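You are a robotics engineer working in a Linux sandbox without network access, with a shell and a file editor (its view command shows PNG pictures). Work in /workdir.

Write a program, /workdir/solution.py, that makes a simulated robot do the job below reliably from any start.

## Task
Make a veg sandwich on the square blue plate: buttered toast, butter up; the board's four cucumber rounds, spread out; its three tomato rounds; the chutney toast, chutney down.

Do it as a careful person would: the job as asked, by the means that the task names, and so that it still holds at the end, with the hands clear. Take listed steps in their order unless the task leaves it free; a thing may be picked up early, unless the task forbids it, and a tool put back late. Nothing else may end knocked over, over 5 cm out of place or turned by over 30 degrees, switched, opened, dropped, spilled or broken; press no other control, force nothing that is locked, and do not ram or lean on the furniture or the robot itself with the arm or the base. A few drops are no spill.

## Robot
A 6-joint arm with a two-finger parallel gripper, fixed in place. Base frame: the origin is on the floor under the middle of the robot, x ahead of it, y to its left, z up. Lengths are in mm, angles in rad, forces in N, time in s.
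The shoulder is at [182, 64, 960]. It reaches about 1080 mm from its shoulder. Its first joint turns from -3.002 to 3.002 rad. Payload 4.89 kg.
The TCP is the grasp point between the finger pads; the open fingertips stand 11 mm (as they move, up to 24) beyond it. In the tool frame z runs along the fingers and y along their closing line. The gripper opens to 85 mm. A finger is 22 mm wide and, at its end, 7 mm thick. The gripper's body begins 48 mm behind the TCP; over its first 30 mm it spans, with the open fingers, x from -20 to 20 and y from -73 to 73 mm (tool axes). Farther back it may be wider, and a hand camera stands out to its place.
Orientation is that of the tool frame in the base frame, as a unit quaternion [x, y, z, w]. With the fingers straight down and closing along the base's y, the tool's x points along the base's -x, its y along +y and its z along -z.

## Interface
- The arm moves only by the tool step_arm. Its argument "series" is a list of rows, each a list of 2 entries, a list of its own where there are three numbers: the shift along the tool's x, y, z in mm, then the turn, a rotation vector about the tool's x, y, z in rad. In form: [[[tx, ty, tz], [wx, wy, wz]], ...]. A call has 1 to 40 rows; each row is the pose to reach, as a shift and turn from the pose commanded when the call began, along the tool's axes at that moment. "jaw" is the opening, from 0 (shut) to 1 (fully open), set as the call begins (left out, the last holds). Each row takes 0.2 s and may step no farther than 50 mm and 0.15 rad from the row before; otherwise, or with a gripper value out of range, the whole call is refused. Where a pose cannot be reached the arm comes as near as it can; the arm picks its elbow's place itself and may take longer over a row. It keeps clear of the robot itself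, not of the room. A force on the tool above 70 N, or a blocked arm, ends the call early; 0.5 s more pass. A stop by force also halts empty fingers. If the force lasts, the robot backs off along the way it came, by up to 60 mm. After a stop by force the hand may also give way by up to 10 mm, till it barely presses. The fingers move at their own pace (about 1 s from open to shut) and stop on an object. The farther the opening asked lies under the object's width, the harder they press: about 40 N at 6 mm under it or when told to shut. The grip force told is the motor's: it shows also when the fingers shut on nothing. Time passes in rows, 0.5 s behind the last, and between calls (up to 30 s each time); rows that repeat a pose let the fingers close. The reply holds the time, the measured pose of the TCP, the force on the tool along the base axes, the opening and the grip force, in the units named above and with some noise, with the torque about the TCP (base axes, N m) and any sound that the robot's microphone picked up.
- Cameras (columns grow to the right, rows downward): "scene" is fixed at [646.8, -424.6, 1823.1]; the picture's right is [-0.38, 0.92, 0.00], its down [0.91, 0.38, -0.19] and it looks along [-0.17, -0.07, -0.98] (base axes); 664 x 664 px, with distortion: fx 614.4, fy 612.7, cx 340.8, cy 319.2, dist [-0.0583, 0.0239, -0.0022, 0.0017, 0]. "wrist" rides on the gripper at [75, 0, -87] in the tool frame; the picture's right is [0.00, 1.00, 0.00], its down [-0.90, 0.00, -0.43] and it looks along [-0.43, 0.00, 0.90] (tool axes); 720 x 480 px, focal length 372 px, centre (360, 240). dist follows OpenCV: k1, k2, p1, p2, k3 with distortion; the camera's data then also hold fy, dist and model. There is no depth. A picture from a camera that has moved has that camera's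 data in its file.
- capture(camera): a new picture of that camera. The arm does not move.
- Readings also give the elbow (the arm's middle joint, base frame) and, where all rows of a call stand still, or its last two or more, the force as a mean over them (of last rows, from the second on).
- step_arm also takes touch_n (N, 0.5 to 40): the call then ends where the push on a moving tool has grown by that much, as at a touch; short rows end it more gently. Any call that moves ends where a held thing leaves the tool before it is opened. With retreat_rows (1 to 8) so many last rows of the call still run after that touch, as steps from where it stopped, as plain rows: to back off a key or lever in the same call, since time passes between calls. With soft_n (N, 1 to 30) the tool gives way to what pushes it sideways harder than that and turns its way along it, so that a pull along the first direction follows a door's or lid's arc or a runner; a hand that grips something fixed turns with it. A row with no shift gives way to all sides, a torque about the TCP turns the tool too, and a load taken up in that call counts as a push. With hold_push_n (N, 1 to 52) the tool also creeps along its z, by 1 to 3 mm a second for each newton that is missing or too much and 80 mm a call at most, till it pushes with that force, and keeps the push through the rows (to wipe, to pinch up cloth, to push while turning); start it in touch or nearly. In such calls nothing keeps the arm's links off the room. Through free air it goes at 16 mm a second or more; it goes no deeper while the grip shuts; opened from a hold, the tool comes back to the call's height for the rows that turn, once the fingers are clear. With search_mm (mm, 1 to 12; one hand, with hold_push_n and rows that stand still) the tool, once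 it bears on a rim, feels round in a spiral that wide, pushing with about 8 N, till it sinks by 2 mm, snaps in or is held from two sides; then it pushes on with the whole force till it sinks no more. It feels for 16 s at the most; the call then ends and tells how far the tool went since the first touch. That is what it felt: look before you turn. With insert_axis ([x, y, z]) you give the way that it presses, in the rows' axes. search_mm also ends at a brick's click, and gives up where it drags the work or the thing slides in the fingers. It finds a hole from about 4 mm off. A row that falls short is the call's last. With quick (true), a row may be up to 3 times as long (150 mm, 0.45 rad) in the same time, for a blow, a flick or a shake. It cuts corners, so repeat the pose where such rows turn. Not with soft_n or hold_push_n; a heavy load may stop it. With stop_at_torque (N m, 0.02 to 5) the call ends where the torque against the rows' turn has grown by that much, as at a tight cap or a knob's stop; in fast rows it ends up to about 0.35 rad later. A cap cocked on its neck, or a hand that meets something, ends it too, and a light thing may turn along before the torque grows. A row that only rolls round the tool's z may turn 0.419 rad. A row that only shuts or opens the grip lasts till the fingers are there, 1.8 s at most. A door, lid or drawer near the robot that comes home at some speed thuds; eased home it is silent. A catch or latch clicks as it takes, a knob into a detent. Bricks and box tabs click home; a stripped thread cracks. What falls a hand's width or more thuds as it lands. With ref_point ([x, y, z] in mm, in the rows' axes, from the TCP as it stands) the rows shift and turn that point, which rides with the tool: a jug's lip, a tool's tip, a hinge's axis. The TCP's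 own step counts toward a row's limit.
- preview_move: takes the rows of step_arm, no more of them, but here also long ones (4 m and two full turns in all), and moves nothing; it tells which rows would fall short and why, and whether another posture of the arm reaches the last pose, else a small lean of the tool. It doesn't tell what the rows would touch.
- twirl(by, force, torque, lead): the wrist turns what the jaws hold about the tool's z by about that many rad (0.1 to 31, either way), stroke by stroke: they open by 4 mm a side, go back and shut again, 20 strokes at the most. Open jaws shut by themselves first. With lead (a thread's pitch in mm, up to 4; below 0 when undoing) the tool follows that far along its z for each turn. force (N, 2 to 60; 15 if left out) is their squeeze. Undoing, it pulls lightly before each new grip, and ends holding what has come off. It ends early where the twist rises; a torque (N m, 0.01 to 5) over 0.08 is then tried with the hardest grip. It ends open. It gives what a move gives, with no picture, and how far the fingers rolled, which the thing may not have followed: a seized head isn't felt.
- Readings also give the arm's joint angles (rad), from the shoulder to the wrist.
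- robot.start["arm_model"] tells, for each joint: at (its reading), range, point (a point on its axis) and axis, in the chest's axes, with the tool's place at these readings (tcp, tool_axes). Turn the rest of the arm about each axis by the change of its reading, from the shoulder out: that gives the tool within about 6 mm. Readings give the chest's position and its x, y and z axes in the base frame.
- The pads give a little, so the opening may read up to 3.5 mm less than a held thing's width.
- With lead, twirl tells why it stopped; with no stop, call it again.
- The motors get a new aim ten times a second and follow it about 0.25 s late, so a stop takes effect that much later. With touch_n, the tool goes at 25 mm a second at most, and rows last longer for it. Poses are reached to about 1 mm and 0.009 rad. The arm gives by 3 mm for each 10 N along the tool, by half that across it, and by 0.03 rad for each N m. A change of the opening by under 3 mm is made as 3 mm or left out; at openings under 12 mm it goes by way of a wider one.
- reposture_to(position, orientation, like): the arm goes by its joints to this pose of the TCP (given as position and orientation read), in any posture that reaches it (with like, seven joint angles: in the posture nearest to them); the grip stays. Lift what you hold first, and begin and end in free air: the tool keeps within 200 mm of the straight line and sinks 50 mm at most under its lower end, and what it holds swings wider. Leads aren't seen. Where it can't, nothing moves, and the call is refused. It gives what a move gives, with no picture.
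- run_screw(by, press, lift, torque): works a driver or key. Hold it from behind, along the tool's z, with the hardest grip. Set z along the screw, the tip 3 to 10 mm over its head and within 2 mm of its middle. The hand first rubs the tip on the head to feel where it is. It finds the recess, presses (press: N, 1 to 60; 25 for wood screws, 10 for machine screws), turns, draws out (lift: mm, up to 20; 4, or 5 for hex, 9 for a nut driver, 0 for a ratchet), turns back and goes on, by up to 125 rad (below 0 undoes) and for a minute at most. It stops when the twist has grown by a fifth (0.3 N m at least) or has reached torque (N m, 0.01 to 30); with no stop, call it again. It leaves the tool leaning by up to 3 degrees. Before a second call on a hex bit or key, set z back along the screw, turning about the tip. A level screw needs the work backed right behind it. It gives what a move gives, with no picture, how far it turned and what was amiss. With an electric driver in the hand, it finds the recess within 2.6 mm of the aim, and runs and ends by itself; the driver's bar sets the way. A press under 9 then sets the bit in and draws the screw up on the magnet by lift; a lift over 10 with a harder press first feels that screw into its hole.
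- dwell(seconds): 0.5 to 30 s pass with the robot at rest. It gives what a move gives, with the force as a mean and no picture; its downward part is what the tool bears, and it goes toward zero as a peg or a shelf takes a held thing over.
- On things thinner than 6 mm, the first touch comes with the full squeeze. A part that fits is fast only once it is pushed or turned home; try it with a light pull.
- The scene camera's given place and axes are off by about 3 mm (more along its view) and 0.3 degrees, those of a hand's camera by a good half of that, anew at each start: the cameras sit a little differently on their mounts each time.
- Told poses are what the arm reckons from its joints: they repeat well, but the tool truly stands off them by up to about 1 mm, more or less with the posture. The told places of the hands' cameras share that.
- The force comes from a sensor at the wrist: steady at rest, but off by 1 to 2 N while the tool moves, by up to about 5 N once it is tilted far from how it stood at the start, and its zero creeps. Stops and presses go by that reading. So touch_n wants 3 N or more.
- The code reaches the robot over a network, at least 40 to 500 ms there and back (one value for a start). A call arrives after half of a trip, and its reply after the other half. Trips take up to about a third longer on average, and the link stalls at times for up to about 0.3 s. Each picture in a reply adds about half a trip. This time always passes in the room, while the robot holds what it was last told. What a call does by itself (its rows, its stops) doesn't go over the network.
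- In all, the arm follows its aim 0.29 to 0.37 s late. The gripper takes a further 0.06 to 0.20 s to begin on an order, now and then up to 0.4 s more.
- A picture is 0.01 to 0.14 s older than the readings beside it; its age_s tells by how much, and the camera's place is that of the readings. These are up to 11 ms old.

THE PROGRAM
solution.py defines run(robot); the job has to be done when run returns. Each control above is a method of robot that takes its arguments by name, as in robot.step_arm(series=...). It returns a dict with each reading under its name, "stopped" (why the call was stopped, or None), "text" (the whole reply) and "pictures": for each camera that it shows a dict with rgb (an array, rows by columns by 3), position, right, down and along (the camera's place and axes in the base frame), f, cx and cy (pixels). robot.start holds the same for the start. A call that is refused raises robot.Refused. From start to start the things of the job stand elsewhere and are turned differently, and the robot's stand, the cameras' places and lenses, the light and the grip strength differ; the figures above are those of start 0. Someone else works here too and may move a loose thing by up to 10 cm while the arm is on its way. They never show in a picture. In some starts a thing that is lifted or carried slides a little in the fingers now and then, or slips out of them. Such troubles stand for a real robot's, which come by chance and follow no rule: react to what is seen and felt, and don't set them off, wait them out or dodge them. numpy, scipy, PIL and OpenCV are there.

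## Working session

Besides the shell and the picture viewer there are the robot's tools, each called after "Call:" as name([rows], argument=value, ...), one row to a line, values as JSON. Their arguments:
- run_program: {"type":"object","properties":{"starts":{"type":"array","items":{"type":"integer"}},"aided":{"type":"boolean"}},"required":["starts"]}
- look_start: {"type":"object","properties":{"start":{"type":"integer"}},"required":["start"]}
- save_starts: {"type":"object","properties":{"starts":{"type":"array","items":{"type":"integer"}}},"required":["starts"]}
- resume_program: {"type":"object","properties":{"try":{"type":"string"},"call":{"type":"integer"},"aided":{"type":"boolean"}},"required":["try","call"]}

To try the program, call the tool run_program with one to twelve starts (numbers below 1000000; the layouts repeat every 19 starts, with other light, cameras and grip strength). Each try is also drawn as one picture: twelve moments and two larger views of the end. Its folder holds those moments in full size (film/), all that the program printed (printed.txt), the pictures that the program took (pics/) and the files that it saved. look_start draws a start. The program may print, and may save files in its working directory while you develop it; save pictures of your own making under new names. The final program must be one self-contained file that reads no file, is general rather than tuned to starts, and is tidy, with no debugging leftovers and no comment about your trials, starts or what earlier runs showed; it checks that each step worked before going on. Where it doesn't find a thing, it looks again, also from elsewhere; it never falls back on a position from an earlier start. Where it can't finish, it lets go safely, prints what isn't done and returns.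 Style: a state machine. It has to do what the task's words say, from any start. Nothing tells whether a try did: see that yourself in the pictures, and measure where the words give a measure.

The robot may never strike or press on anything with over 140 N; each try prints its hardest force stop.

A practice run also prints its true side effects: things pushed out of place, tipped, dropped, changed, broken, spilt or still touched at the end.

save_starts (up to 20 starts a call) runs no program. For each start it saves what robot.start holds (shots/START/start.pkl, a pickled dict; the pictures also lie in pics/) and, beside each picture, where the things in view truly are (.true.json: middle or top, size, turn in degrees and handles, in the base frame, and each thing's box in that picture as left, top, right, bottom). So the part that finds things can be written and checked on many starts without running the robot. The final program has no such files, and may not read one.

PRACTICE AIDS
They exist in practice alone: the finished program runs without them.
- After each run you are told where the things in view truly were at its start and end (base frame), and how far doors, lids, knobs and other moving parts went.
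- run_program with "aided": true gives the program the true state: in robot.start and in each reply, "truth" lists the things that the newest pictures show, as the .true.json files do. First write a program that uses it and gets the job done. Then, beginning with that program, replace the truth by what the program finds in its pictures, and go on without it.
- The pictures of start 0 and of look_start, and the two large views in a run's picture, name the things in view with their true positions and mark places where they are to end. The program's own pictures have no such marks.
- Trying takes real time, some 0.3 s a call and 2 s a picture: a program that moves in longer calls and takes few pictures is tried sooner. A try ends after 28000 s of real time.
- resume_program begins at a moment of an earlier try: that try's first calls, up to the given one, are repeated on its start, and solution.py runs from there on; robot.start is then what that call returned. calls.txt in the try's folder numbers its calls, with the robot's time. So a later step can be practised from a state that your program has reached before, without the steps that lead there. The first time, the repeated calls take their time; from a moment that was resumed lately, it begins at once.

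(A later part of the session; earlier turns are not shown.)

View /tmp/ends.png

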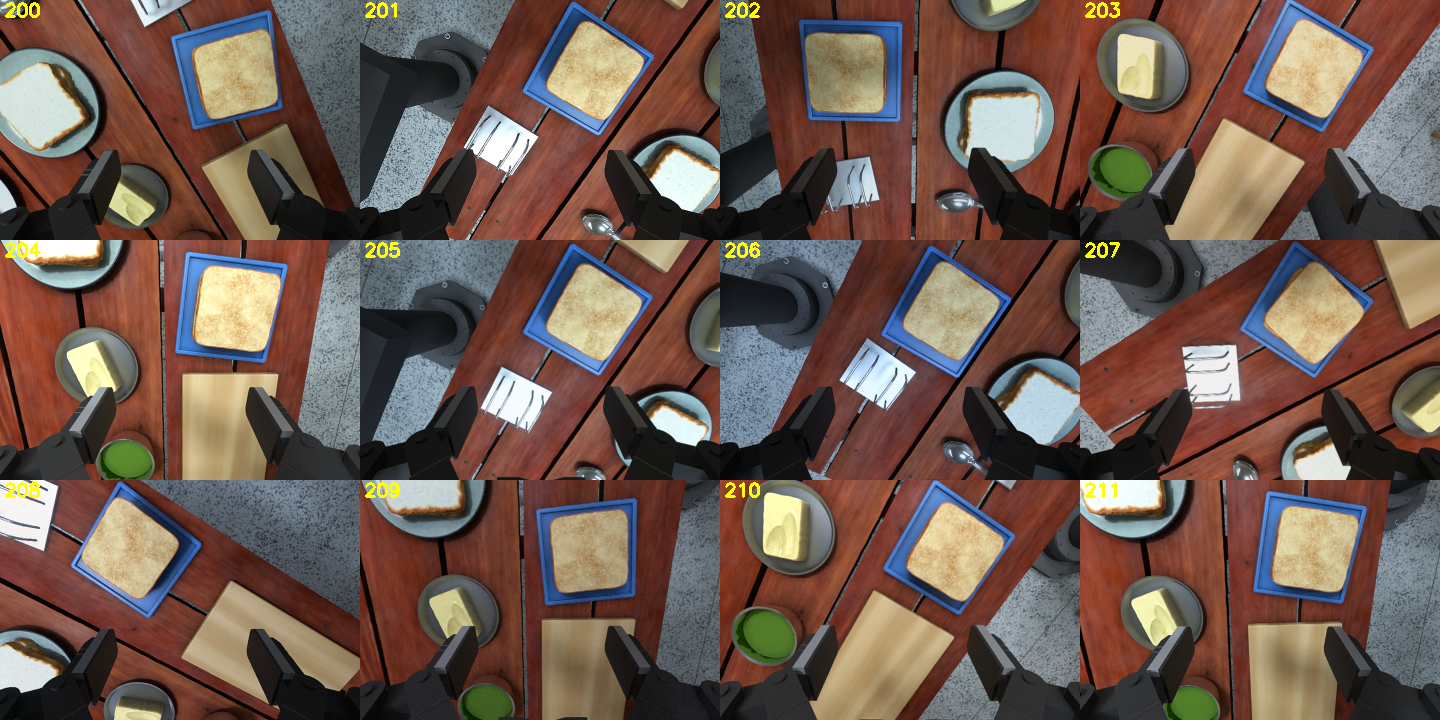

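```bash
cd /workdir && sed -n 292,562p solution.py
```

```text
# ------------------------------------------------------------------- cameras

class View:
    """A picture with its camera's geometry."""

    def __init__(self, picture):
        self.rgb = np.asarray(picture["rgb"])
        self.place = np.array(picture["position"], float)
        self.axes = np.array([picture["right"], picture["down"], picture["along"]], float)
        self.matrix = np.array([[picture["f"], 0, picture["cx"]],
                                [0, picture.get("fy", picture["f"]), picture["cy"]], [0, 0, 1]], float)
        self.dist = np.array(picture.get("dist", np.zeros(5)), float)
        self.smooth = cv2.GaussianBlur(self.rgb.astype(np.float32), (0, 0), 0.7)
        self.clear = np.ones(self.rgb.shape[:2], np.uint8)

    def hide(self, points, margin=4):
        """Marks the part of the picture that a convex body covers."""
        hull = cv2.convexHull(np.round(self.project(points)).astype(np.int32))
        cv2.fillConvexPoly(self.clear, hull, 0)
        cv2.polylines(self.clear, [hull], True, 0, 2 * margin)

    def colours(self, points):
        """The colours at a grid of points, and which of the points are in sight."""
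        pixels = self.project(points).astype(np.float32)
        return (cv2.remap(self.smooth, pixels, None, cv2.INTER_LINEAR),
                cv2.remap(self.clear, pixels, None, cv2.INTER_NEAREST) > 0)

    def grain(self, point):
        """The size of a pixel at a point."""
        return (point - self.place) @ self.axes[2] / self.matrix[0, 0]

    def project(self, points):
        q = (np.asarray(points, float) - self.place) @ self.axes.T
        depth = np.maximum(q[..., 2], 1.0)
        x, y = np.clip(q[..., 0] / depth, -2, 2), np.clip(q[..., 1] / depth, -2, 2)
        k1, k2, p1, p2, k3 = self.dist
        r2 = x * x + y * y
        radial = 1 + r2 * (k1 + r2 * (k2 + r2 * k3))
        u = x * radial + 2 * p1 * x * y + p2 * (r2 + 2 * x * x)
        v = y * radial + p1 * (r2 + 2 * y * y) + 2 * p2 * x * y
        return np.stack([u, v], -1) * self.matrix.diagonal()[:2] + self.matrix[:2, 2] - 0.5

    def rays(self, pixels):
        pixels = np.asarray(pixels, float) + 0.5
        xy = cv2.undistortPoints(pixels.reshape(-1, 1, 2), self.matrix, self.dist).reshape(-1, 2)
        return unit(np.column_stack([xy, np.ones(len(xy))]) @ self.axes).reshape(*pixels.shape[:-1], 3)

    def on_plane(self, pixels, height):
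        rays = self.rays(pixels)
        return self.place + rays * ((height - self.place[2]) / np.minimum(rays[..., 2:], -0.05))


def hide_hand(view, p, R, gap):
    """Masks the fingers in a picture."""
    tip, half = tip_reach(gap), gap / 2
    sections = [(half, half + FINGER_THICK, tip, 11), (half, half + 13, tip - 38, 12),
                (half - 8, half + 30, tip - 44, 15), (4, 75, -62, 20)]
    for side in (-1, 1):
        for pair in zip(sections, sections[1:]):
            corners = [(x, side * y, z) for inner, outer, z, w in pair for x in (-w, w) for y in (inner, outer)]
            view.hide(p + np.array(corners) @ R.T)


# ------------------------------------------------------------ fitting shapes

@dataclass(frozen=True)
class Kind:
    """A flat thing: its measures, the colour mixes that fall off across its outline, and the grip that it bears."""

    name: str
    length: float
    width: float
    thick: float
    corner: float
    edges: tuple
    wall: float = 0.0
    bevel: float = 0.0
    oval: float = 0.0
    squeeze: float = 0.0


PLATE = Kind("plate", 150, 150, 9, 4, ((-1, 0, 1),), wall=8)
BOARD = Kind("board", 290, 160, 12, 4, ((0, 1, 0), (0.6, 0, -0.6)), wall=11)
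TOAST = Kind("toast", 105, 105, 13, 14, ((1, 0, -1), (0, 1, 0)), wall=11, squeeze=1.0)
CRUST = Kind("top crust", 100, 13, 0, 2, ((0.7, 0.7, -0.7),))
RACK = Kind("rack", 94, 104, 48, 5, ())
CUCUMBER = Kind("cucumber round", 41, 41, 7, 20.5, ((0.3, 0.7, 0),), bevel=1.3, oval=0.02, squeeze=0.85)
TOMATO = Kind("tomato round", 44, 44, 8, 22, ((1, 0, 0), (1, -1, 0)), wall=6, bevel=0.5, oval=0.02, squeeze=0.7)


@dataclass
class Slab:
    """Where a flat thing is: the middle of its upper face, and its axes with z out of that face."""

    kind: Kind
    top: np.ndarray
    R: np.ndarray = field(default_factory=lambda: np.eye(3))
    score: float = 0.0

    @property
    def normal(self):
        return self.R[:, 2]

    @property
    def middle(self):
        return self.top - self.normal * self.kind.thick / 2

    @property
    def tilt(self):
        return float(angle_between(self.normal, UP))

    @property
    def lowest(self):
        corners = np.array(list(itertools.product((-0.5, 0.5), (-0.5, 0.5), (-1, 0))))
        return self.top[2] + np.min(corners * [self.kind.length, self.kind.width, self.kind.thick] @ self.R[2])

    def outside(self, points):
        """How far points lie outside the outline, along the face."""
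        kind = self.kind
        over = np.abs((points - self.top) @ self.R[:, :2]) - [kind.length / 2, kind.width / 2] + kind.corner
        return np.linalg.norm(np.maximum(over, 0), axis=-1) + np.minimum(over.max(-1), 0) - kind.corner


def yawed(angle):
    return turn(UP, angle)


def levelled(slab):
    return replace(slab, R=yawed(bearing(slab.R[:, 0])))


def outline(kind):
    """Points along a thing's outline and the outward directions there, in its own plane."""
    if kind.corner * 2 >= kind.length:
        out = heading(np.arange(48) * np.pi / 24)[:, :2]
        return out * (kind.corner - kind.bevel), out
    points, out = [], []
    for normal in ((1, 0), (0, 1), (-1, 0), (0, -1)):
        half = np.array([kind.length, kind.width]) / 2
        along = np.array([-normal[1], normal[0]])
        span = abs(half @ along) - kind.corner - 1
        for s in np.linspace(-span, span, int(np.clip(span / 2, 6, 24))):
            points.append(half * normal + s * along)
            out.append(normal)
    return np.array(points), np.array(out, float)


def edge_offsets(view, kind, points, across, reach):
    """For each point, how far off along `across` the outline shows, and how clearly (0 to 1)."""
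    step = max(0.25, view.grain(points.mean(0)) / 2)
    count = int(reach / step) + 4
    s = np.arange(-count, count + 1) * step
    colour, seen = view.colours(points[:, None] + s[:, None] * across[:, None])
    inner, outer = colour[:, :-6], colour[:, 6:]
    fall = ((inner - outer) @ np.array(kind.edges, np.float32).T).max(-1)
    contrast = fall / ((inner + outer).max(-1) / 2 + 30) * (seen[:, :-6] & seen[:, 6:])
    peak = (fall[:, 1:-1] >= fall[:, :-2]) & (fall[:, 1:-1] > fall[:, 2:])
    clarity = np.tanh(np.maximum(contrast[:, 1:-1], 0) / 0.2) * peak
    best = np.argmax(clarity * fall[:, 1:-1] * np.exp(-(s[4:-4] / reach) ** 2), axis=1)
    rows = np.arange(len(points))
    before, at, after = (fall[rows, best + k] for k in range(3))
    fine = np.clip(0.5 * (before - after) / np.minimum(before - 2 * at + after, -1e-6), -0.5, 0.5)
    return s[4:-4][best] + fine * step, clarity[rows, best], seen[:, count]


def fit(views, guess, reach, shift=(20, 20, 20), tilt=0.0, spin=0.5, in_sight=0.6):
    """Moves a slab until its outline lies on the edges in the views, as far as shift, tilt and spin allow.

    The score is the share of the outline that shows, of at least the share that has to be in_sight.
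    """
    kind = guess.kind
    flat, out = outline(kind)
    top, R, moved = guess.top.astype(float), guess.R, np.zeros(9)
    slack = np.array([*shift, tilt, tilt, spin, *[kind.oval] * 3]) + 1e-6
    for span in np.r_[np.geomspace(reach, 1.2, 7), 1.2]:
        local = flat @ (np.eye(2) + [[moved[6], moved[8]], [moved[8], moved[7]]])
        rim, outward = top + local @ R[:, :2].T, out @ R[:, :2].T
        rows, offsets, weights, shown = [], [], [], []
        for view in views:
            wall = np.flatnonzero(np.sum((view.place - rim) * outward, -1) > 0) if kind.wall else []
            index = np.r_[np.arange(len(rim)), wall].astype(int)
            points = np.vstack([rim, rim[wall] - R[:, 2] * kind.wall])
            across = unit(np.cross(np.cross(R[:, 2], outward[index]), view.place - points))
            offset, clarity, seen = edge_offsets(view, kind, points, across, max(span, 1.5 * view.grain(top)))
            a, xy = across @ R, flat[index]
            rows.append(np.column_stack([a, np.cross(points - top, across) @ R, a[:, :2] * xy,
                                         a[:, 0] * xy[:, 1] + a[:, 1] * xy[:, 0]]))
            offsets.append(offset)
            weights.append(clarity / max(1.0, view.grain(top)) ** 2)
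            hit = clarity * (np.abs(offset) < max(1.0, view.grain(top)))
            np.maximum.at(hit, index, hit.copy())
            shown.append(hit[:len(rim)][seen[:len(rim)]])
        rows, offsets, weights = np.vstack(rows), np.concatenate(offsets), np.concatenate(weights)
        change = np.zeros(9)
        for _ in range(5):
            w = weights / (1 + ((offsets - rows @ change) / (0.35 * span)) ** 2) ** 2 / 4
            change = np.linalg.solve((rows.T * w) @ rows + np.diag(slack ** -2.0),
                                     (rows.T * w) @ offsets - moved / slack ** 2)
        top, R, moved = top + R @ change[:3], R @ Rotation.from_rotvec(change[3:6]).as_matrix(), moved + change
    shown = np.concatenate(shown)
    return Slab(kind, top, R, float(shown.sum() / max(len(shown), in_sight * len(flat) * len(views))))


def match_faces(views, guess, radius):
    """Lifts and tilts a round's face until its seed pattern is the same in two views; also tells how alike."""
    steps = np.arange(-20, 20.1, 0.5)
    plane = np.stack(np.meshgrid(steps, steps), -1)
    inside = np.linalg.norm(plane, axis=-1) < radius
    mask = inside.astype(np.float32)
    sight = unit(sum(unit(view.place - guess.top) for view in views))
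    aside = unit(np.cross(sight, views[1].place - views[0].place))

    def pose(x):
        return guess.top + sight * x[0], guess.R @ Rotation.from_rotvec([x[1] / 20, x[2] / 20, 0]).as_matrix()

    def pattern(view, points, blur):
        green = view.colours(points)[0][..., 1] * mask
        near, far = (cv2.GaussianBlur(green, (0, 0), size)[inside] / cv2.GaussianBlur(mask, (0, 0), size)[inside]
                     for size in (blur, 2.5 * blur))
        return unit(near - far + 1e-6)

    def misfit(x, blur):
        top, R = pose(x)
        points = top + plane @ R[:, :2].T
        return pattern(views[0], points + aside * x[3], blur) - pattern(views[1], points - aside * x[3], blur)

    x = np.zeros(4)
    for blur in (4.0, 1.5):
        for _ in range(6):
            error = misfit(x, blur)
            slope = np.column_stack([misfit(x + d, blur) - misfit(x - d, blur) for d in 0.3 * np.eye(4)]) / 0.6
            x -= np.clip(np.linalg.solve(slope.T @ slope + 1e-4 * np.eye(4), slope.T @ error), -3, 3)
    return Slab(guess.kind, *pose(x), 1 - np.sum(misfit(x, 1.5) ** 2) / 2)


def fit_round(views, guess):
    """Fits a round in two views: its outline roughly, its plane by the seed pattern, then its outline again.

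    Where glare hides the pattern, the rough fit stands, with a low score.
    """
    leans = [np.eye(3)] + [turn(heading(way), 0.5) for way in np.arange(6) * np.pi / 3]
    fits = [fit(views, Slab(guess.kind, guess.top, lean), 7.0, (10, 10, 6), tilt=0.3) for lean in leans]
    rough = max(fits, key=lambda found: found.score - 0.03 * found.tilt)
    best = replace(rough, score=0.45 * rough.score)
    for radius, found in itertools.product((19, 14), (rough, Slab(guess.kind, rough.top))):
        for _ in range(2):
            face = match_faces(views, found, radius)
            found, radius = fit(views, face, 3.0, (5, 5, 0)), 18
            best = max(best, replace(found, score=found.score * face.score ** 2), key=lambda slab: slab.score)
            if face.score > 0.93:
                return best
    return best


def fit_held(view, held, p, R, gap):
    """Fits a round between the pads, where it may have slid or swivelled; takes it and gives it in tool axes."""
    kind = replace(held.kind, length=gap + 0.4, width=gap + 0.4, corner=gap / 2 + 0.2)

    def attempt(middle, swivel):
        axes = R @ turn([0, 1, 0], swivel) @ held.R
        start = Slab(kind, p + R @ middle + axes[:, 2] * kind.thick / 2, axes)
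        return fit([view], start, 4.0, (3, 3, 1.2), tilt=0.1, in_sight=0.4)

    fits = [attempt(held.middle, 0.0)]
    if fits[0].score < 0.6:
        fits += [attempt([slid, 0, tip_reach(gap) - 1.6], swivel)
                 for slid in np.linspace(-10.5, 10.5, 7) for swivel in np.linspace(-0.4, 0.4, 5)]
    seen = max(fits, key=lambda found: found.score)
    return Slab(held.kind, (seen.top - p) @ R, R.T @ seen.R, seen.score)
```

```bash
cd /workdir && sed -n 562,750p solution.py; python - <<'EOF'
import cv2,numpy as np
t=[cv2.resize(cv2.imread(f'/workdir/runs/032_start206/pics/{n}_wrist.png'),(540,360),interpolation=cv2.INTER_AREA) for n in ('151','154','174','176')]
cv2.imwrite('/tmp/c206.png',np.vstack([np.hstack(t[:2]),np.hstack(t[2:])]))
EOF
```

```text
# ------------------------------------------------------------ finding things

def ramp(value, low, high):
    return np.clip((value - low) / (high - low), 0, 1)


def ratios(colour):
    """The logarithms of red over green and of green over blue."""
    red, green, blue = np.moveaxis(np.log(colour + 10.0), -1, 0)
    return red - green, green - blue


def plate_blue(colour):
    warm, yellow = ratios(colour)
    return ramp(-warm - yellow, 0.22, 0.5) * ramp(-yellow, 0.08, 0.22)


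def pale_wood(colour):
    warm, yellow = ratios(colour)
    return ramp(warm, -0.03, 0.04) * ramp(-warm, -0.38, -0.28) * ramp(yellow, 0.08, 0.18) * ramp(-yellow, -0.7, -0.55)


def table_brown(colour):
    warm, yellow = ratios(colour)
    return ramp(warm, 0.25, 0.35) * ramp(-yellow, -0.7, -0.55)


def crust_orange(colour):
    warm, yellow = ratios(colour)
    return ramp(warm, 0.15, 0.28) * ramp(-warm, -0.8, -0.6) * ramp(yellow, 0.35, 0.55) * colour[..., 1]


def cucumber_green(colour):
    warm, yellow = ratios(colour)
    green = ramp(-warm, -0.02, 0.08) * ramp(yellow, 0.04, 0.16) * ramp(-yellow, -0.9, -0.65)
    return np.maximum(green, 0.45 * ramp(colour.min(-1), 200, 235))


def tomato_red(colour):
    return np.maximum(colour[..., 0] - 0.75 * colour[..., 1], 0) * ramp(ratios(colour)[0], 0.2, 0.4)


class Chart:
    """A square of the room seen from above, as a grid of cells."""

    def __init__(self, middle, reach, cell):
        self.cell = cell
        steps = np.arange(-reach, reach + cell / 2, cell)
        self.points = level(middle) + np.stack([*np.meshgrid(steps, steps), np.zeros((len(steps),) * 2)], -1)

    def index(self, points):
        cells = np.round((np.asarray(points)[..., :2] - self.points[0, 0, :2]) / self.cell).astype(int)
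        cells = np.clip(cells, 0, len(self.points) - 1)
        return cells[..., 1], cells[..., 0]

    def paint(self, views, height, measure):
        """The mean over the views of a colour measure in a level plane, and how many views see each cell."""
        total, count = np.zeros((2, *self.points.shape[:2]), np.float32)
        for view in views:
            colour, seen = view.colours(self.points + UP * height)
            total += measure(colour) * seen
            count += seen
        return total / np.maximum(count, 1), count

    def stencil(self, slab, inner, outer):
        """A kernel that averages the cells between two distances from a slab's outline."""
        reach = np.ceil((np.hypot(slab.kind.length, slab.kind.width) / 2 + max(outer, 0)) / self.cell) * self.cell
        distance = slab.outside(Chart(slab.top, reach, self.cell).points)
        kernel = ((distance > inner) & (distance <= outer)).astype(np.float32)
        return kernel / kernel.sum()

    def peaks(self, score, apart, least):
        """The cells of the best scores, best first."""
        highest = ndimage.maximum_filter(score, size=int(2 * apart / self.cell) + 1)
        found = []
        for cell in sorted(zip(*np.nonzero((score == highest) & (score > least))), key=lambda cell: -score[cell]):
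            if all(np.hypot(*np.subtract(cell, other)) * self.cell > apart for other in found):
                found.append(cell)
        return found


def find_boxes(views, kind, measure, middle, reach, height, least=0.3):
    """Level slabs that stand out from their surroundings by a colour measure, best first."""
    chart = Chart(middle, reach, 2.5 if kind.width < 50 else 4.0)
    image = chart.paint(views, height, measure)[0]
    image = image / max(1.0, np.percentile(image, 99.8))
    yaws = np.arange(0, np.pi / 2 if kind.length == kind.width else np.pi, np.pi / 30)
    band = -15 if kind is PLATE else -np.inf
    scores = []
    for yaw in yaws:
        slab = Slab(kind, np.zeros(3), yawed(yaw))
        inside, around = (cv2.filter2D(image, -1, chart.stencil(slab, *edges), borderType=cv2.BORDER_CONSTANT)
                          for edges in ((band, 0), (2, 14)))
        scores.append(inside - around)
    best, score = np.argmax(scores, 0), np.max(scores, 0)
    return [Slab(kind, chart.points[cell] + UP * height, yawed(yaws[best[cell]]), float(score[cell]))
            for cell in chart.peaks(score, 35, least)]


def find_rounds(views, kind, middle, reach, height):
    """Places that look like a round in at least one view, likeliest first."""
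    chart = Chart(middle, reach, 2.0)
    measure = tomato_red if kind is TOMATO else cucumber_green
    ring = np.round(heading(np.arange(12) * np.pi / 6)[:, :2] * (kind.corner + 8) / chart.cell).astype(int)
    disc = chart.stencil(Slab(kind, np.zeros(3)), -np.inf, -5)
    scores = []
    for view in views:
        image, seen = chart.paint([view], height, measure)
        inside, soft = cv2.filter2D(image, -1, disc), cv2.GaussianBlur(image, (0, 0), 1.2)
        around = np.sort([np.roll(soft, tuple(step), (0, 1)) for step in ring], axis=0)[-3]
        contrast = inside - around
        if kind is TOMATO:
            table = np.percentile(image[(image > 20) & (seen > 0)], 60) if (image > 20).any() else 0
            contrast = np.minimum(contrast, inside - 0.8 * table) / (0.8 * table + 10)
        whole = cv2.erode(seen, np.ones((23, 23))) > 0
        scores.append(np.where(whole, np.minimum(ndimage.maximum_filter(contrast, 3), 1.0), np.nan))
    scores = np.ma.masked_invalid(scores)
    score = ((scores.max(0) + scores.mean(0)) / 2).filled(0)
    score = cv2.GaussianBlur(score.astype(np.float32), (0, 0), 1.0)
    return [Slab(kind, chart.points[cell] + UP * height, score=float(score[cell]))
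            for cell in chart.peaks(score, 25, 0.12)]


def find_fallen(views, kind, floor, laid):
    """The rounds that lie on the sandwich besides the laid ones, even on top of them; best first."""
    def new(found, known):
        ring = found.top + 0.85 * outline(kind)[0] @ found.R[:, :2].T
        red = max(np.percentile(ratios(view.colours(ring[None])[0])[0], 12) for view in views) > 0.4
        return (found.score > 0.3 and red == (kind is TOMATO)
                and all(np.linalg.norm(found.top - slab.top) > 5.5 for slab in known))

    starts = Chart(floor, 56, 14).points.reshape(-1, 3) + UP * (floor[2] + kind.thick + 4)
    fits = [fit(views, Slab(kind, top), 9.0, (10, 10, 6), tilt=0.2) for top in starts]
    tried, fallen = list(laid), []
    for rough in sorted(fits, key=lambda found: -found.score):
        if rough.score > 0.4 and new(rough, tried) and len(tried) < len(laid) + 6:
            tried.append(rough)
            found = fit_round(views, rough)
            if new(found, laid + fallen) and found.top[2] > floor[2] + 3:
                fallen.append(found)
    return sorted(fallen, key=lambda found: -found.score)


def sight_plate(view):
    """The plate in one picture with nothing known of the room; its size in the picture gives its height."""
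    labels, count = ndimage.label(ndimage.binary_closing(plate_blue(view.smooth) * view.clear > 0.6, iterations=2))
    found = []
    for label in 1 + np.flatnonzero(np.bincount(labels.ravel(), minlength=count + 1)[1:] > 1200):
        hull = cv2.convexHull(np.argwhere(labels == label)[:, ::-1].astype(np.float32))[:, 0]
        corners = view.on_plane(hull, view.place[2] - 1000) - view.place
        (x, y), sides, angle = cv2.minAreaRect(corners[:, :2].astype(np.float32))
        if max(sides) < 1.15 * min(sides):
            top = view.place + np.array([x, y, -1000]) * PLATE.length / np.mean(sides)
            found.append(fit([view], Slab(PLATE, top, yawed(np.radians(angle))), 6.0))
    return max((plate for plate in found if plate.score > 0.6), key=lambda plate: plate.score, default=None)


def face_signs(view, points):
    """How green and how mottled a patch of toast is: chutney is green, butter smooth and bare toast mottled."""
    colour = view.colours(points)[0]
    shade = np.log(colour[..., 1:].mean(-1) + 10)
    mottle = np.median(np.abs(cv2.GaussianBlur(shade, (0, 0), 1.2) - cv2.GaussianBlur(shade, (0, 0), 4.0)))
    return -ratios(np.median(colour, axis=(0, 1)))[0], mottle


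def upright_signs(views, crust):
    """The signs of both faces of a toast in the rack: first of the face that the crust's y points out of."""
    patch = np.stack(np.meshgrid(np.arange(-28, 29), np.arange(18, 45)), -1) @ [crust.R[:, 0], -UP]
    signs = []
    for outward in (crust.R[:, 1], -crust.R[:, 1]):
        view = max(views, key=lambda view: view.place @ outward)
        signs.append(face_signs(view, crust.top + outward * TOAST.thick / 2 + patch))
    return np.array(signs).T


def lying_signs(views, toast):
    """The signs of a toast's upper face, each from the view that shows it least."""
    patch = toast.top + np.stack(np.meshgrid(*[np.arange(-28, 29)] * 2), -1) @ toast.R[:, :2].T
    return np.min([face_signs(view, patch) for view in views], axis=0)


# ------------------------------------------------------------------ the room

PLATE_RIM, PLATE_DEPTH = 7.0, 4.0
CRUST_HEIGHT = 109.0
CLUTTER_HEIGHT = 50.0
HOUSING = 62.0
```

View /tmp/c206.png

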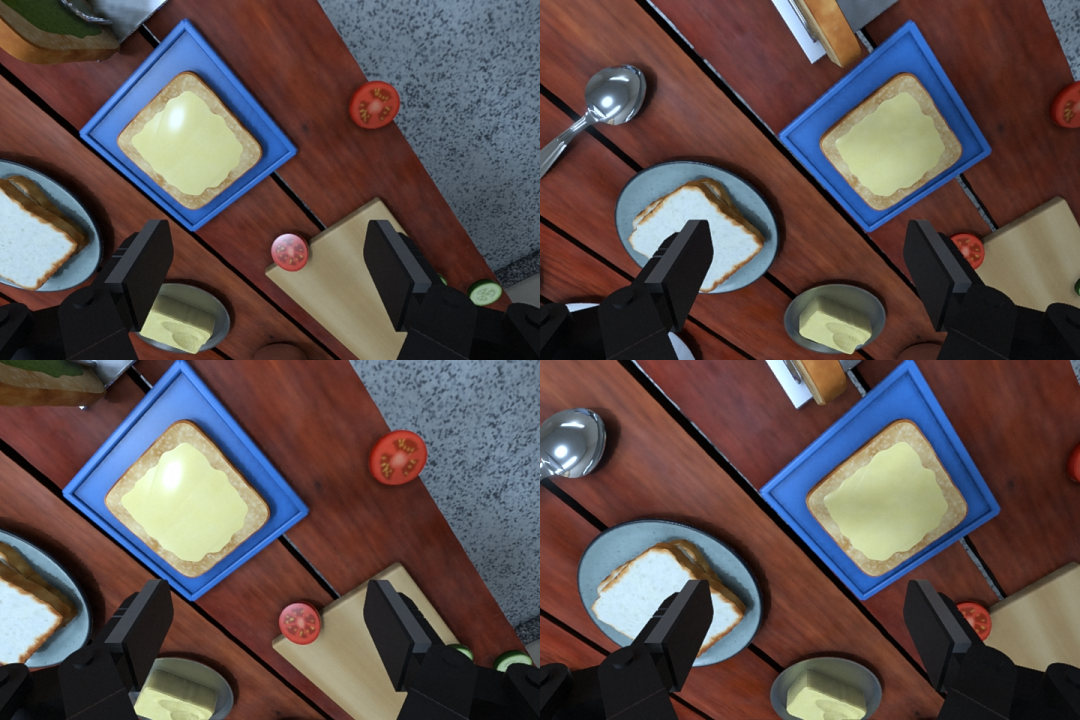

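```bash
cd /workdir && grep -n "" runs/032_start206/calls.txt | sed -n 125,175p | cut -d: -f2- | tr '\n' ';'; echo; sed -n 160,290p solution.py; sed -n 848,912p solution.py
```

```text
125 165.9 s step_arm;126 166.2 s preview_move;127 171.2 s step_arm;128 171.3 s capture;129 173.2 s step_arm;130 173.3 s capture;131 173.7 s preview_move;132 178.2 s step_arm;133 179.3 s step_arm;134 180.5 s step_arm;135 180.8 s preview_move;136 185.3 s step_arm;137 185.5 s capture;138 187.5 s step_arm;139 187.6 s capture;140 188.0 s capture;141 188.6 s preview_move;142 191.4 s step_arm;143 191.6 s capture;144 194.8 s step_arm;145 194.9 s capture;146 195.2 s preview_move;147 199.3 s step_arm;148 199.5 s capture;149 201.2 s step_arm;150 201.4 s capture;151 202.9 s preview_move;152 206.3 s step_arm;153 206.5 s capture;154 208.3 s step_arm;155 208.4 s capture;156 209.4 s preview_move;157 211.2 s step_arm;158 211.4 s capture;159 213.3 s step_arm;160 214.8 s step_arm;161 216.0 s dwell;162 217.2 s step_arm;163 218.6 s step_arm;164 219.8 s dwell;165 221.0 s step_arm;166 222.2 s step_arm;167 223.4 s dwell;168 224.7 s step_arm;169 225.9 s step_arm;170 227.1 s dwell;171 228.3 s step_arm;172 229.6 s step_arm;173 230.8 s dwell;174 232.0 s step_arm;175 233.3 s step_arm;


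class Arm:
    """Moves the tool along straight lines and keeps the newest readings."""

    ROW_SHIFT, ROW_TURN, ROWS = 40.0, 0.135, 40

    def __init__(self, robot):
        self.robot = robot
        self.kin = Kinematics(robot.start)
        self.read(robot.start)
        self.asked = self.gap
        self.camera_error = np.zeros(3)
        self.learn_swing()

    def read(self, reply):
        self.p = np.array(reply["position"], float)
        self.R = Rotation.from_quat(reply["orientation"]).as_matrix()
        self.gap = float(reply["finger_gap"])
        self.grip = float(reply["grip_force"])
        self.force = np.array(reply["ft_force"], float)
        self.stopped = reply["stopped"]

    def path(self, start, end, shift=ROW_SHIFT, rotation=ROW_TURN):
        """Poses along a straight line, rolling the way that the last joint allows."""
        (p0, R0), (p1, R1) = start, end
        roll0, roll1 = self.kin.roll(p0, R0), self.kin.roll(p1, R1)
        count = max(1, int(np.ceil(np.linalg.norm(p1 - p0) / shift)))
        while True:
            t = np.linspace(0, 1, count + 1)[:, None]
            p = p0 + t * (p1 - p0)
            R = self.kin.rolled(p, unit(R0[:, 2] + t * (R1[:, 2] - R0[:, 2])), roll0 + t[:, 0] * (roll1 - roll0))
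            steps = Rotation.from_matrix(np.swapaxes(R[:-1], 1, 2) @ R[1:]).magnitude()
            if steps.max() <= rotation or count > 200:
                return list(zip(p[1:], R[1:]))
            count = int(count * steps.max() / rotation) + 1

    def route(self, poses, **steps):
        corners = [(self.p, self.R)] + [(np.asarray(p, float), R) for p, R in poses]
        return sum((self.path(a, b, **steps) for a, b in zip(corners, corners[1:])), [])

    def rows(self, poses):
        return [[(self.R.T @ (p - self.p)).tolist(), Rotation.from_matrix(self.R.T @ R).as_rotvec().tolist()]
                for p, R in poses]

    def first_short(self, poses):
        """Asks the robot which of the poses is the first that it can't reach, if any."""
        short = self.robot.preview_move(series=self.rows(poses)).get("would fall short")
        return int(re.search(r"\d+", short)[0]) - 1 if short else None

    def allows(self, poses):
        try:
            return self.first_short(self.route(poses, shift=200, rotation=0.6)) is None
        except self.robot.Refused:
            return False

    def swung(self, angle):
        """The present pose, swung round the first joint."""
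        return self.kin.base + turn(UP, angle) @ (self.p - self.kin.base), turn(UP, angle) @ self.R

    def learn_swing(self):
        """Narrows the first joint's range to where the arm stays clear of the robot's own stand."""
        now = self.kin.solve(self.p, self.R[:, 2])[0][0]
        for end, sign in enumerate((-1, 1)):
            angles = sign * 0.04 * np.arange(1, self.ROWS + 1)
            short = self.first_short([self.swung(angle) for angle in angles])
            if short is not None:
                self.kin.limits[0, end] = now + angles[short]

    def follow(self, poses, gap=None, touch=None):
        """Runs through poses; tells whether a call was stopped on the way."""
        options = {} if touch is None else {"touch_n": touch}
        if gap is not None and gap != self.asked:
            options["jaw"] = float(np.clip(gap / FULL_GAP, 0, 1))
            self.asked = gap
        for first in range(0, len(poses), self.ROWS):
            self.read(self.robot.step_arm(series=self.rows(poses[first:first + self.ROWS]), **options))
            if self.stopped:
                return True
        return False

    def through(self, poses, gap=None, touch=None, **steps):
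        return self.follow(self.route(poses, **steps), gap, touch)

    def move(self, p, R=None, **how):
        return self.through([(p, self.R if R is None else R)], **how)

    def set_gap(self, gap):
        rows = 1 + int(abs(gap - self.gap) / 20)
        self.follow([(self.p, self.R)] * rows, gap)

    def feel(self, limit):
        """The mean opening and grip force, read until it is clear on which side of limit the force is."""
        gaps, grips = [self.gap], [self.grip]
        while len(grips) < 8:
            self.read(self.robot.dwell(seconds=0.5))
            gaps.append(self.gap)
            grips.append(self.grip)
            if max(grips) < 0.25 or abs(np.mean(grips) - limit) > 0.6 / np.sqrt(len(grips)):
                break
        return np.mean(gaps), np.mean(grips)

    def holds(self):
        return self.feel(0.25)[1] > 0.25

    def pinch(self, widest, narrowest, force):
        """Feels for a soft thing's width and holds it lightly; tells whether there was one.

        The jaws make no small moves, and they crush what is a millimetre wider than the opening asked. So they
        close again and again, each time a little farther, and past the first touch a fainter hold has to do.
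        """
        asked, touched = widest, None
        while asked > narrowest:
            self.set_gap(asked)
            enough = force * (np.interp(touched - asked, [0.1, 0.4], [1, 0.7]) if touched else 1)
            gap, grip = self.feel(enough)
            if grip > enough:
                return True
            self.set_gap(asked + JAW_STROKE)
            if grip > 0.3 and not touched:
                touched, narrowest = asked, asked - 1.15
            asked = asked - 0.12 if touched else min(asked - 0.25, gap - 0.45)
        return False

    def picture(self, camera="wrist"):
        view = View(self.robot.capture(camera=camera)["pictures"][camera])
        if camera == "wrist":
            view.place += self.R @ self.camera_error
            hide_hand(view, self.p, self.R, self.gap)
        return view

# ------------------------------------------------------------------ planning

def leaning(leans, ways=12):
    """Tool directions: straight down, and leaning by these angles all round."""
    around = heading(np.arange(ways) * 2 * np.pi / ways)
    return np.vstack([-UP] + [around * np.sin(lean) - UP * np.cos(lean) for lean in leans])


def orientations(directions, count):
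    return axes_from(directions[:, None], heading(np.arange(count) * 2 * np.pi / count)[None]).reshape(-1, 3, 3)


def rolling(arm, p, R):
    return np.abs(arm.kin.roll(p, R) - arm.kin.roll(arm.p, arm.R))


def first_allowed(arm, cost, p, R):
    """The cheapest of the poses that the robot says it can reach, or None; p may hold several places for each R."""
    cost = cost.copy()
    for _ in range(12):
        best = np.argmin(cost)
        if np.isinf(cost[best]):
            break
        if arm.allows([(place, R[best]) for place in p[..., best, :].reshape(-1, 3)]):
            return best
        cost[(R[..., 2] @ R[best, :, 2] > 0.98) & (R[..., 1] @ R[best, :, 1] > 0.8)] = np.inf
    return None


def finger_points(narrow, wide):
    """Points on the fingers' ends and backs as they go between two openings, in tool axes."""
    points = []
    for gap in (narrow, wide):
        for y, back in ((0, 0), (FINGER_THICK / 2, 0), (FINGER_THICK, 0), (8.5, 10), (10, 20), (13, 28), (16, 36)):
            points += [(x, side * (gap / 2 + y), tip_reach(gap) - back)
                       for x in np.linspace(-0.5, 0.5, 5) * FINGER_WIDTH for side in (-1, 1)]
    return np.array(points)


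def plan_look(arm, room, target, distance, baseline, facing, across=None, unlike=None):
    """Two tool poses of one orientation from which the hand camera sees target from either side."""
    relief, hand = room.rough_relief(), hand_points(FULL_GAP)
    R = orientations(leaning((0.2, 0.4, 0.6, 0.8)), 36)
    ahead = np.repeat([0.2, 0.33, 0.46], len(R))
    R = np.tile(R, (3, 1, 1))
    sight = R[..., 2] * np.cos(ahead)[:, None] - R[..., 0] * np.sin(ahead)[:, None]
    for farther in (1.0, 1.25, 1.6):
        middle = target - distance * farther * sight - R @ CAMERA_PLACE
        p = middle + np.array([-0.5, 0.5])[:, None, None] * baseline * R[..., 1]
        good = np.all(arm.kin.reaches(p, R, spare=12) & (relief.clearance(p, R, hand) > 25), axis=0)
        cost = angle_between(-sight, facing) + 0.5 * angle_between(R[..., 2], -UP) + 0.08 * rolling(arm, middle, R)
        if across is not None:
            cost += 2 * np.linalg.norm(np.cross(R[..., 1], across), axis=-1)
        if unlike is not None:
            cost += R[..., 1] @ unlike[:, 1]
        best = first_allowed(arm, np.where(good, cost, np.inf), p, R)
        if best is not None:
            return sorted(p[:, best], key=lambda place: np.linalg.norm(place - arm.p)), R[best]
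    raise Trouble("there is no place to look from")


def approach_places(p, R):
    """The way to and from a grip: a place a little back along the fingers, and one straight over that."""
    near = p - 12 * R[..., 2]
    return near, near + 30 * UP
```

```bash
cd /workdir; md5sum solution.py runs/032_start200/solution.py
```

```text
3bfb23e4afdb20f63a32169ac01e5df3  solution.py
3bfb23e4afdb20f63a32169ac01e5df3  runs/032_start200/solution.py
```

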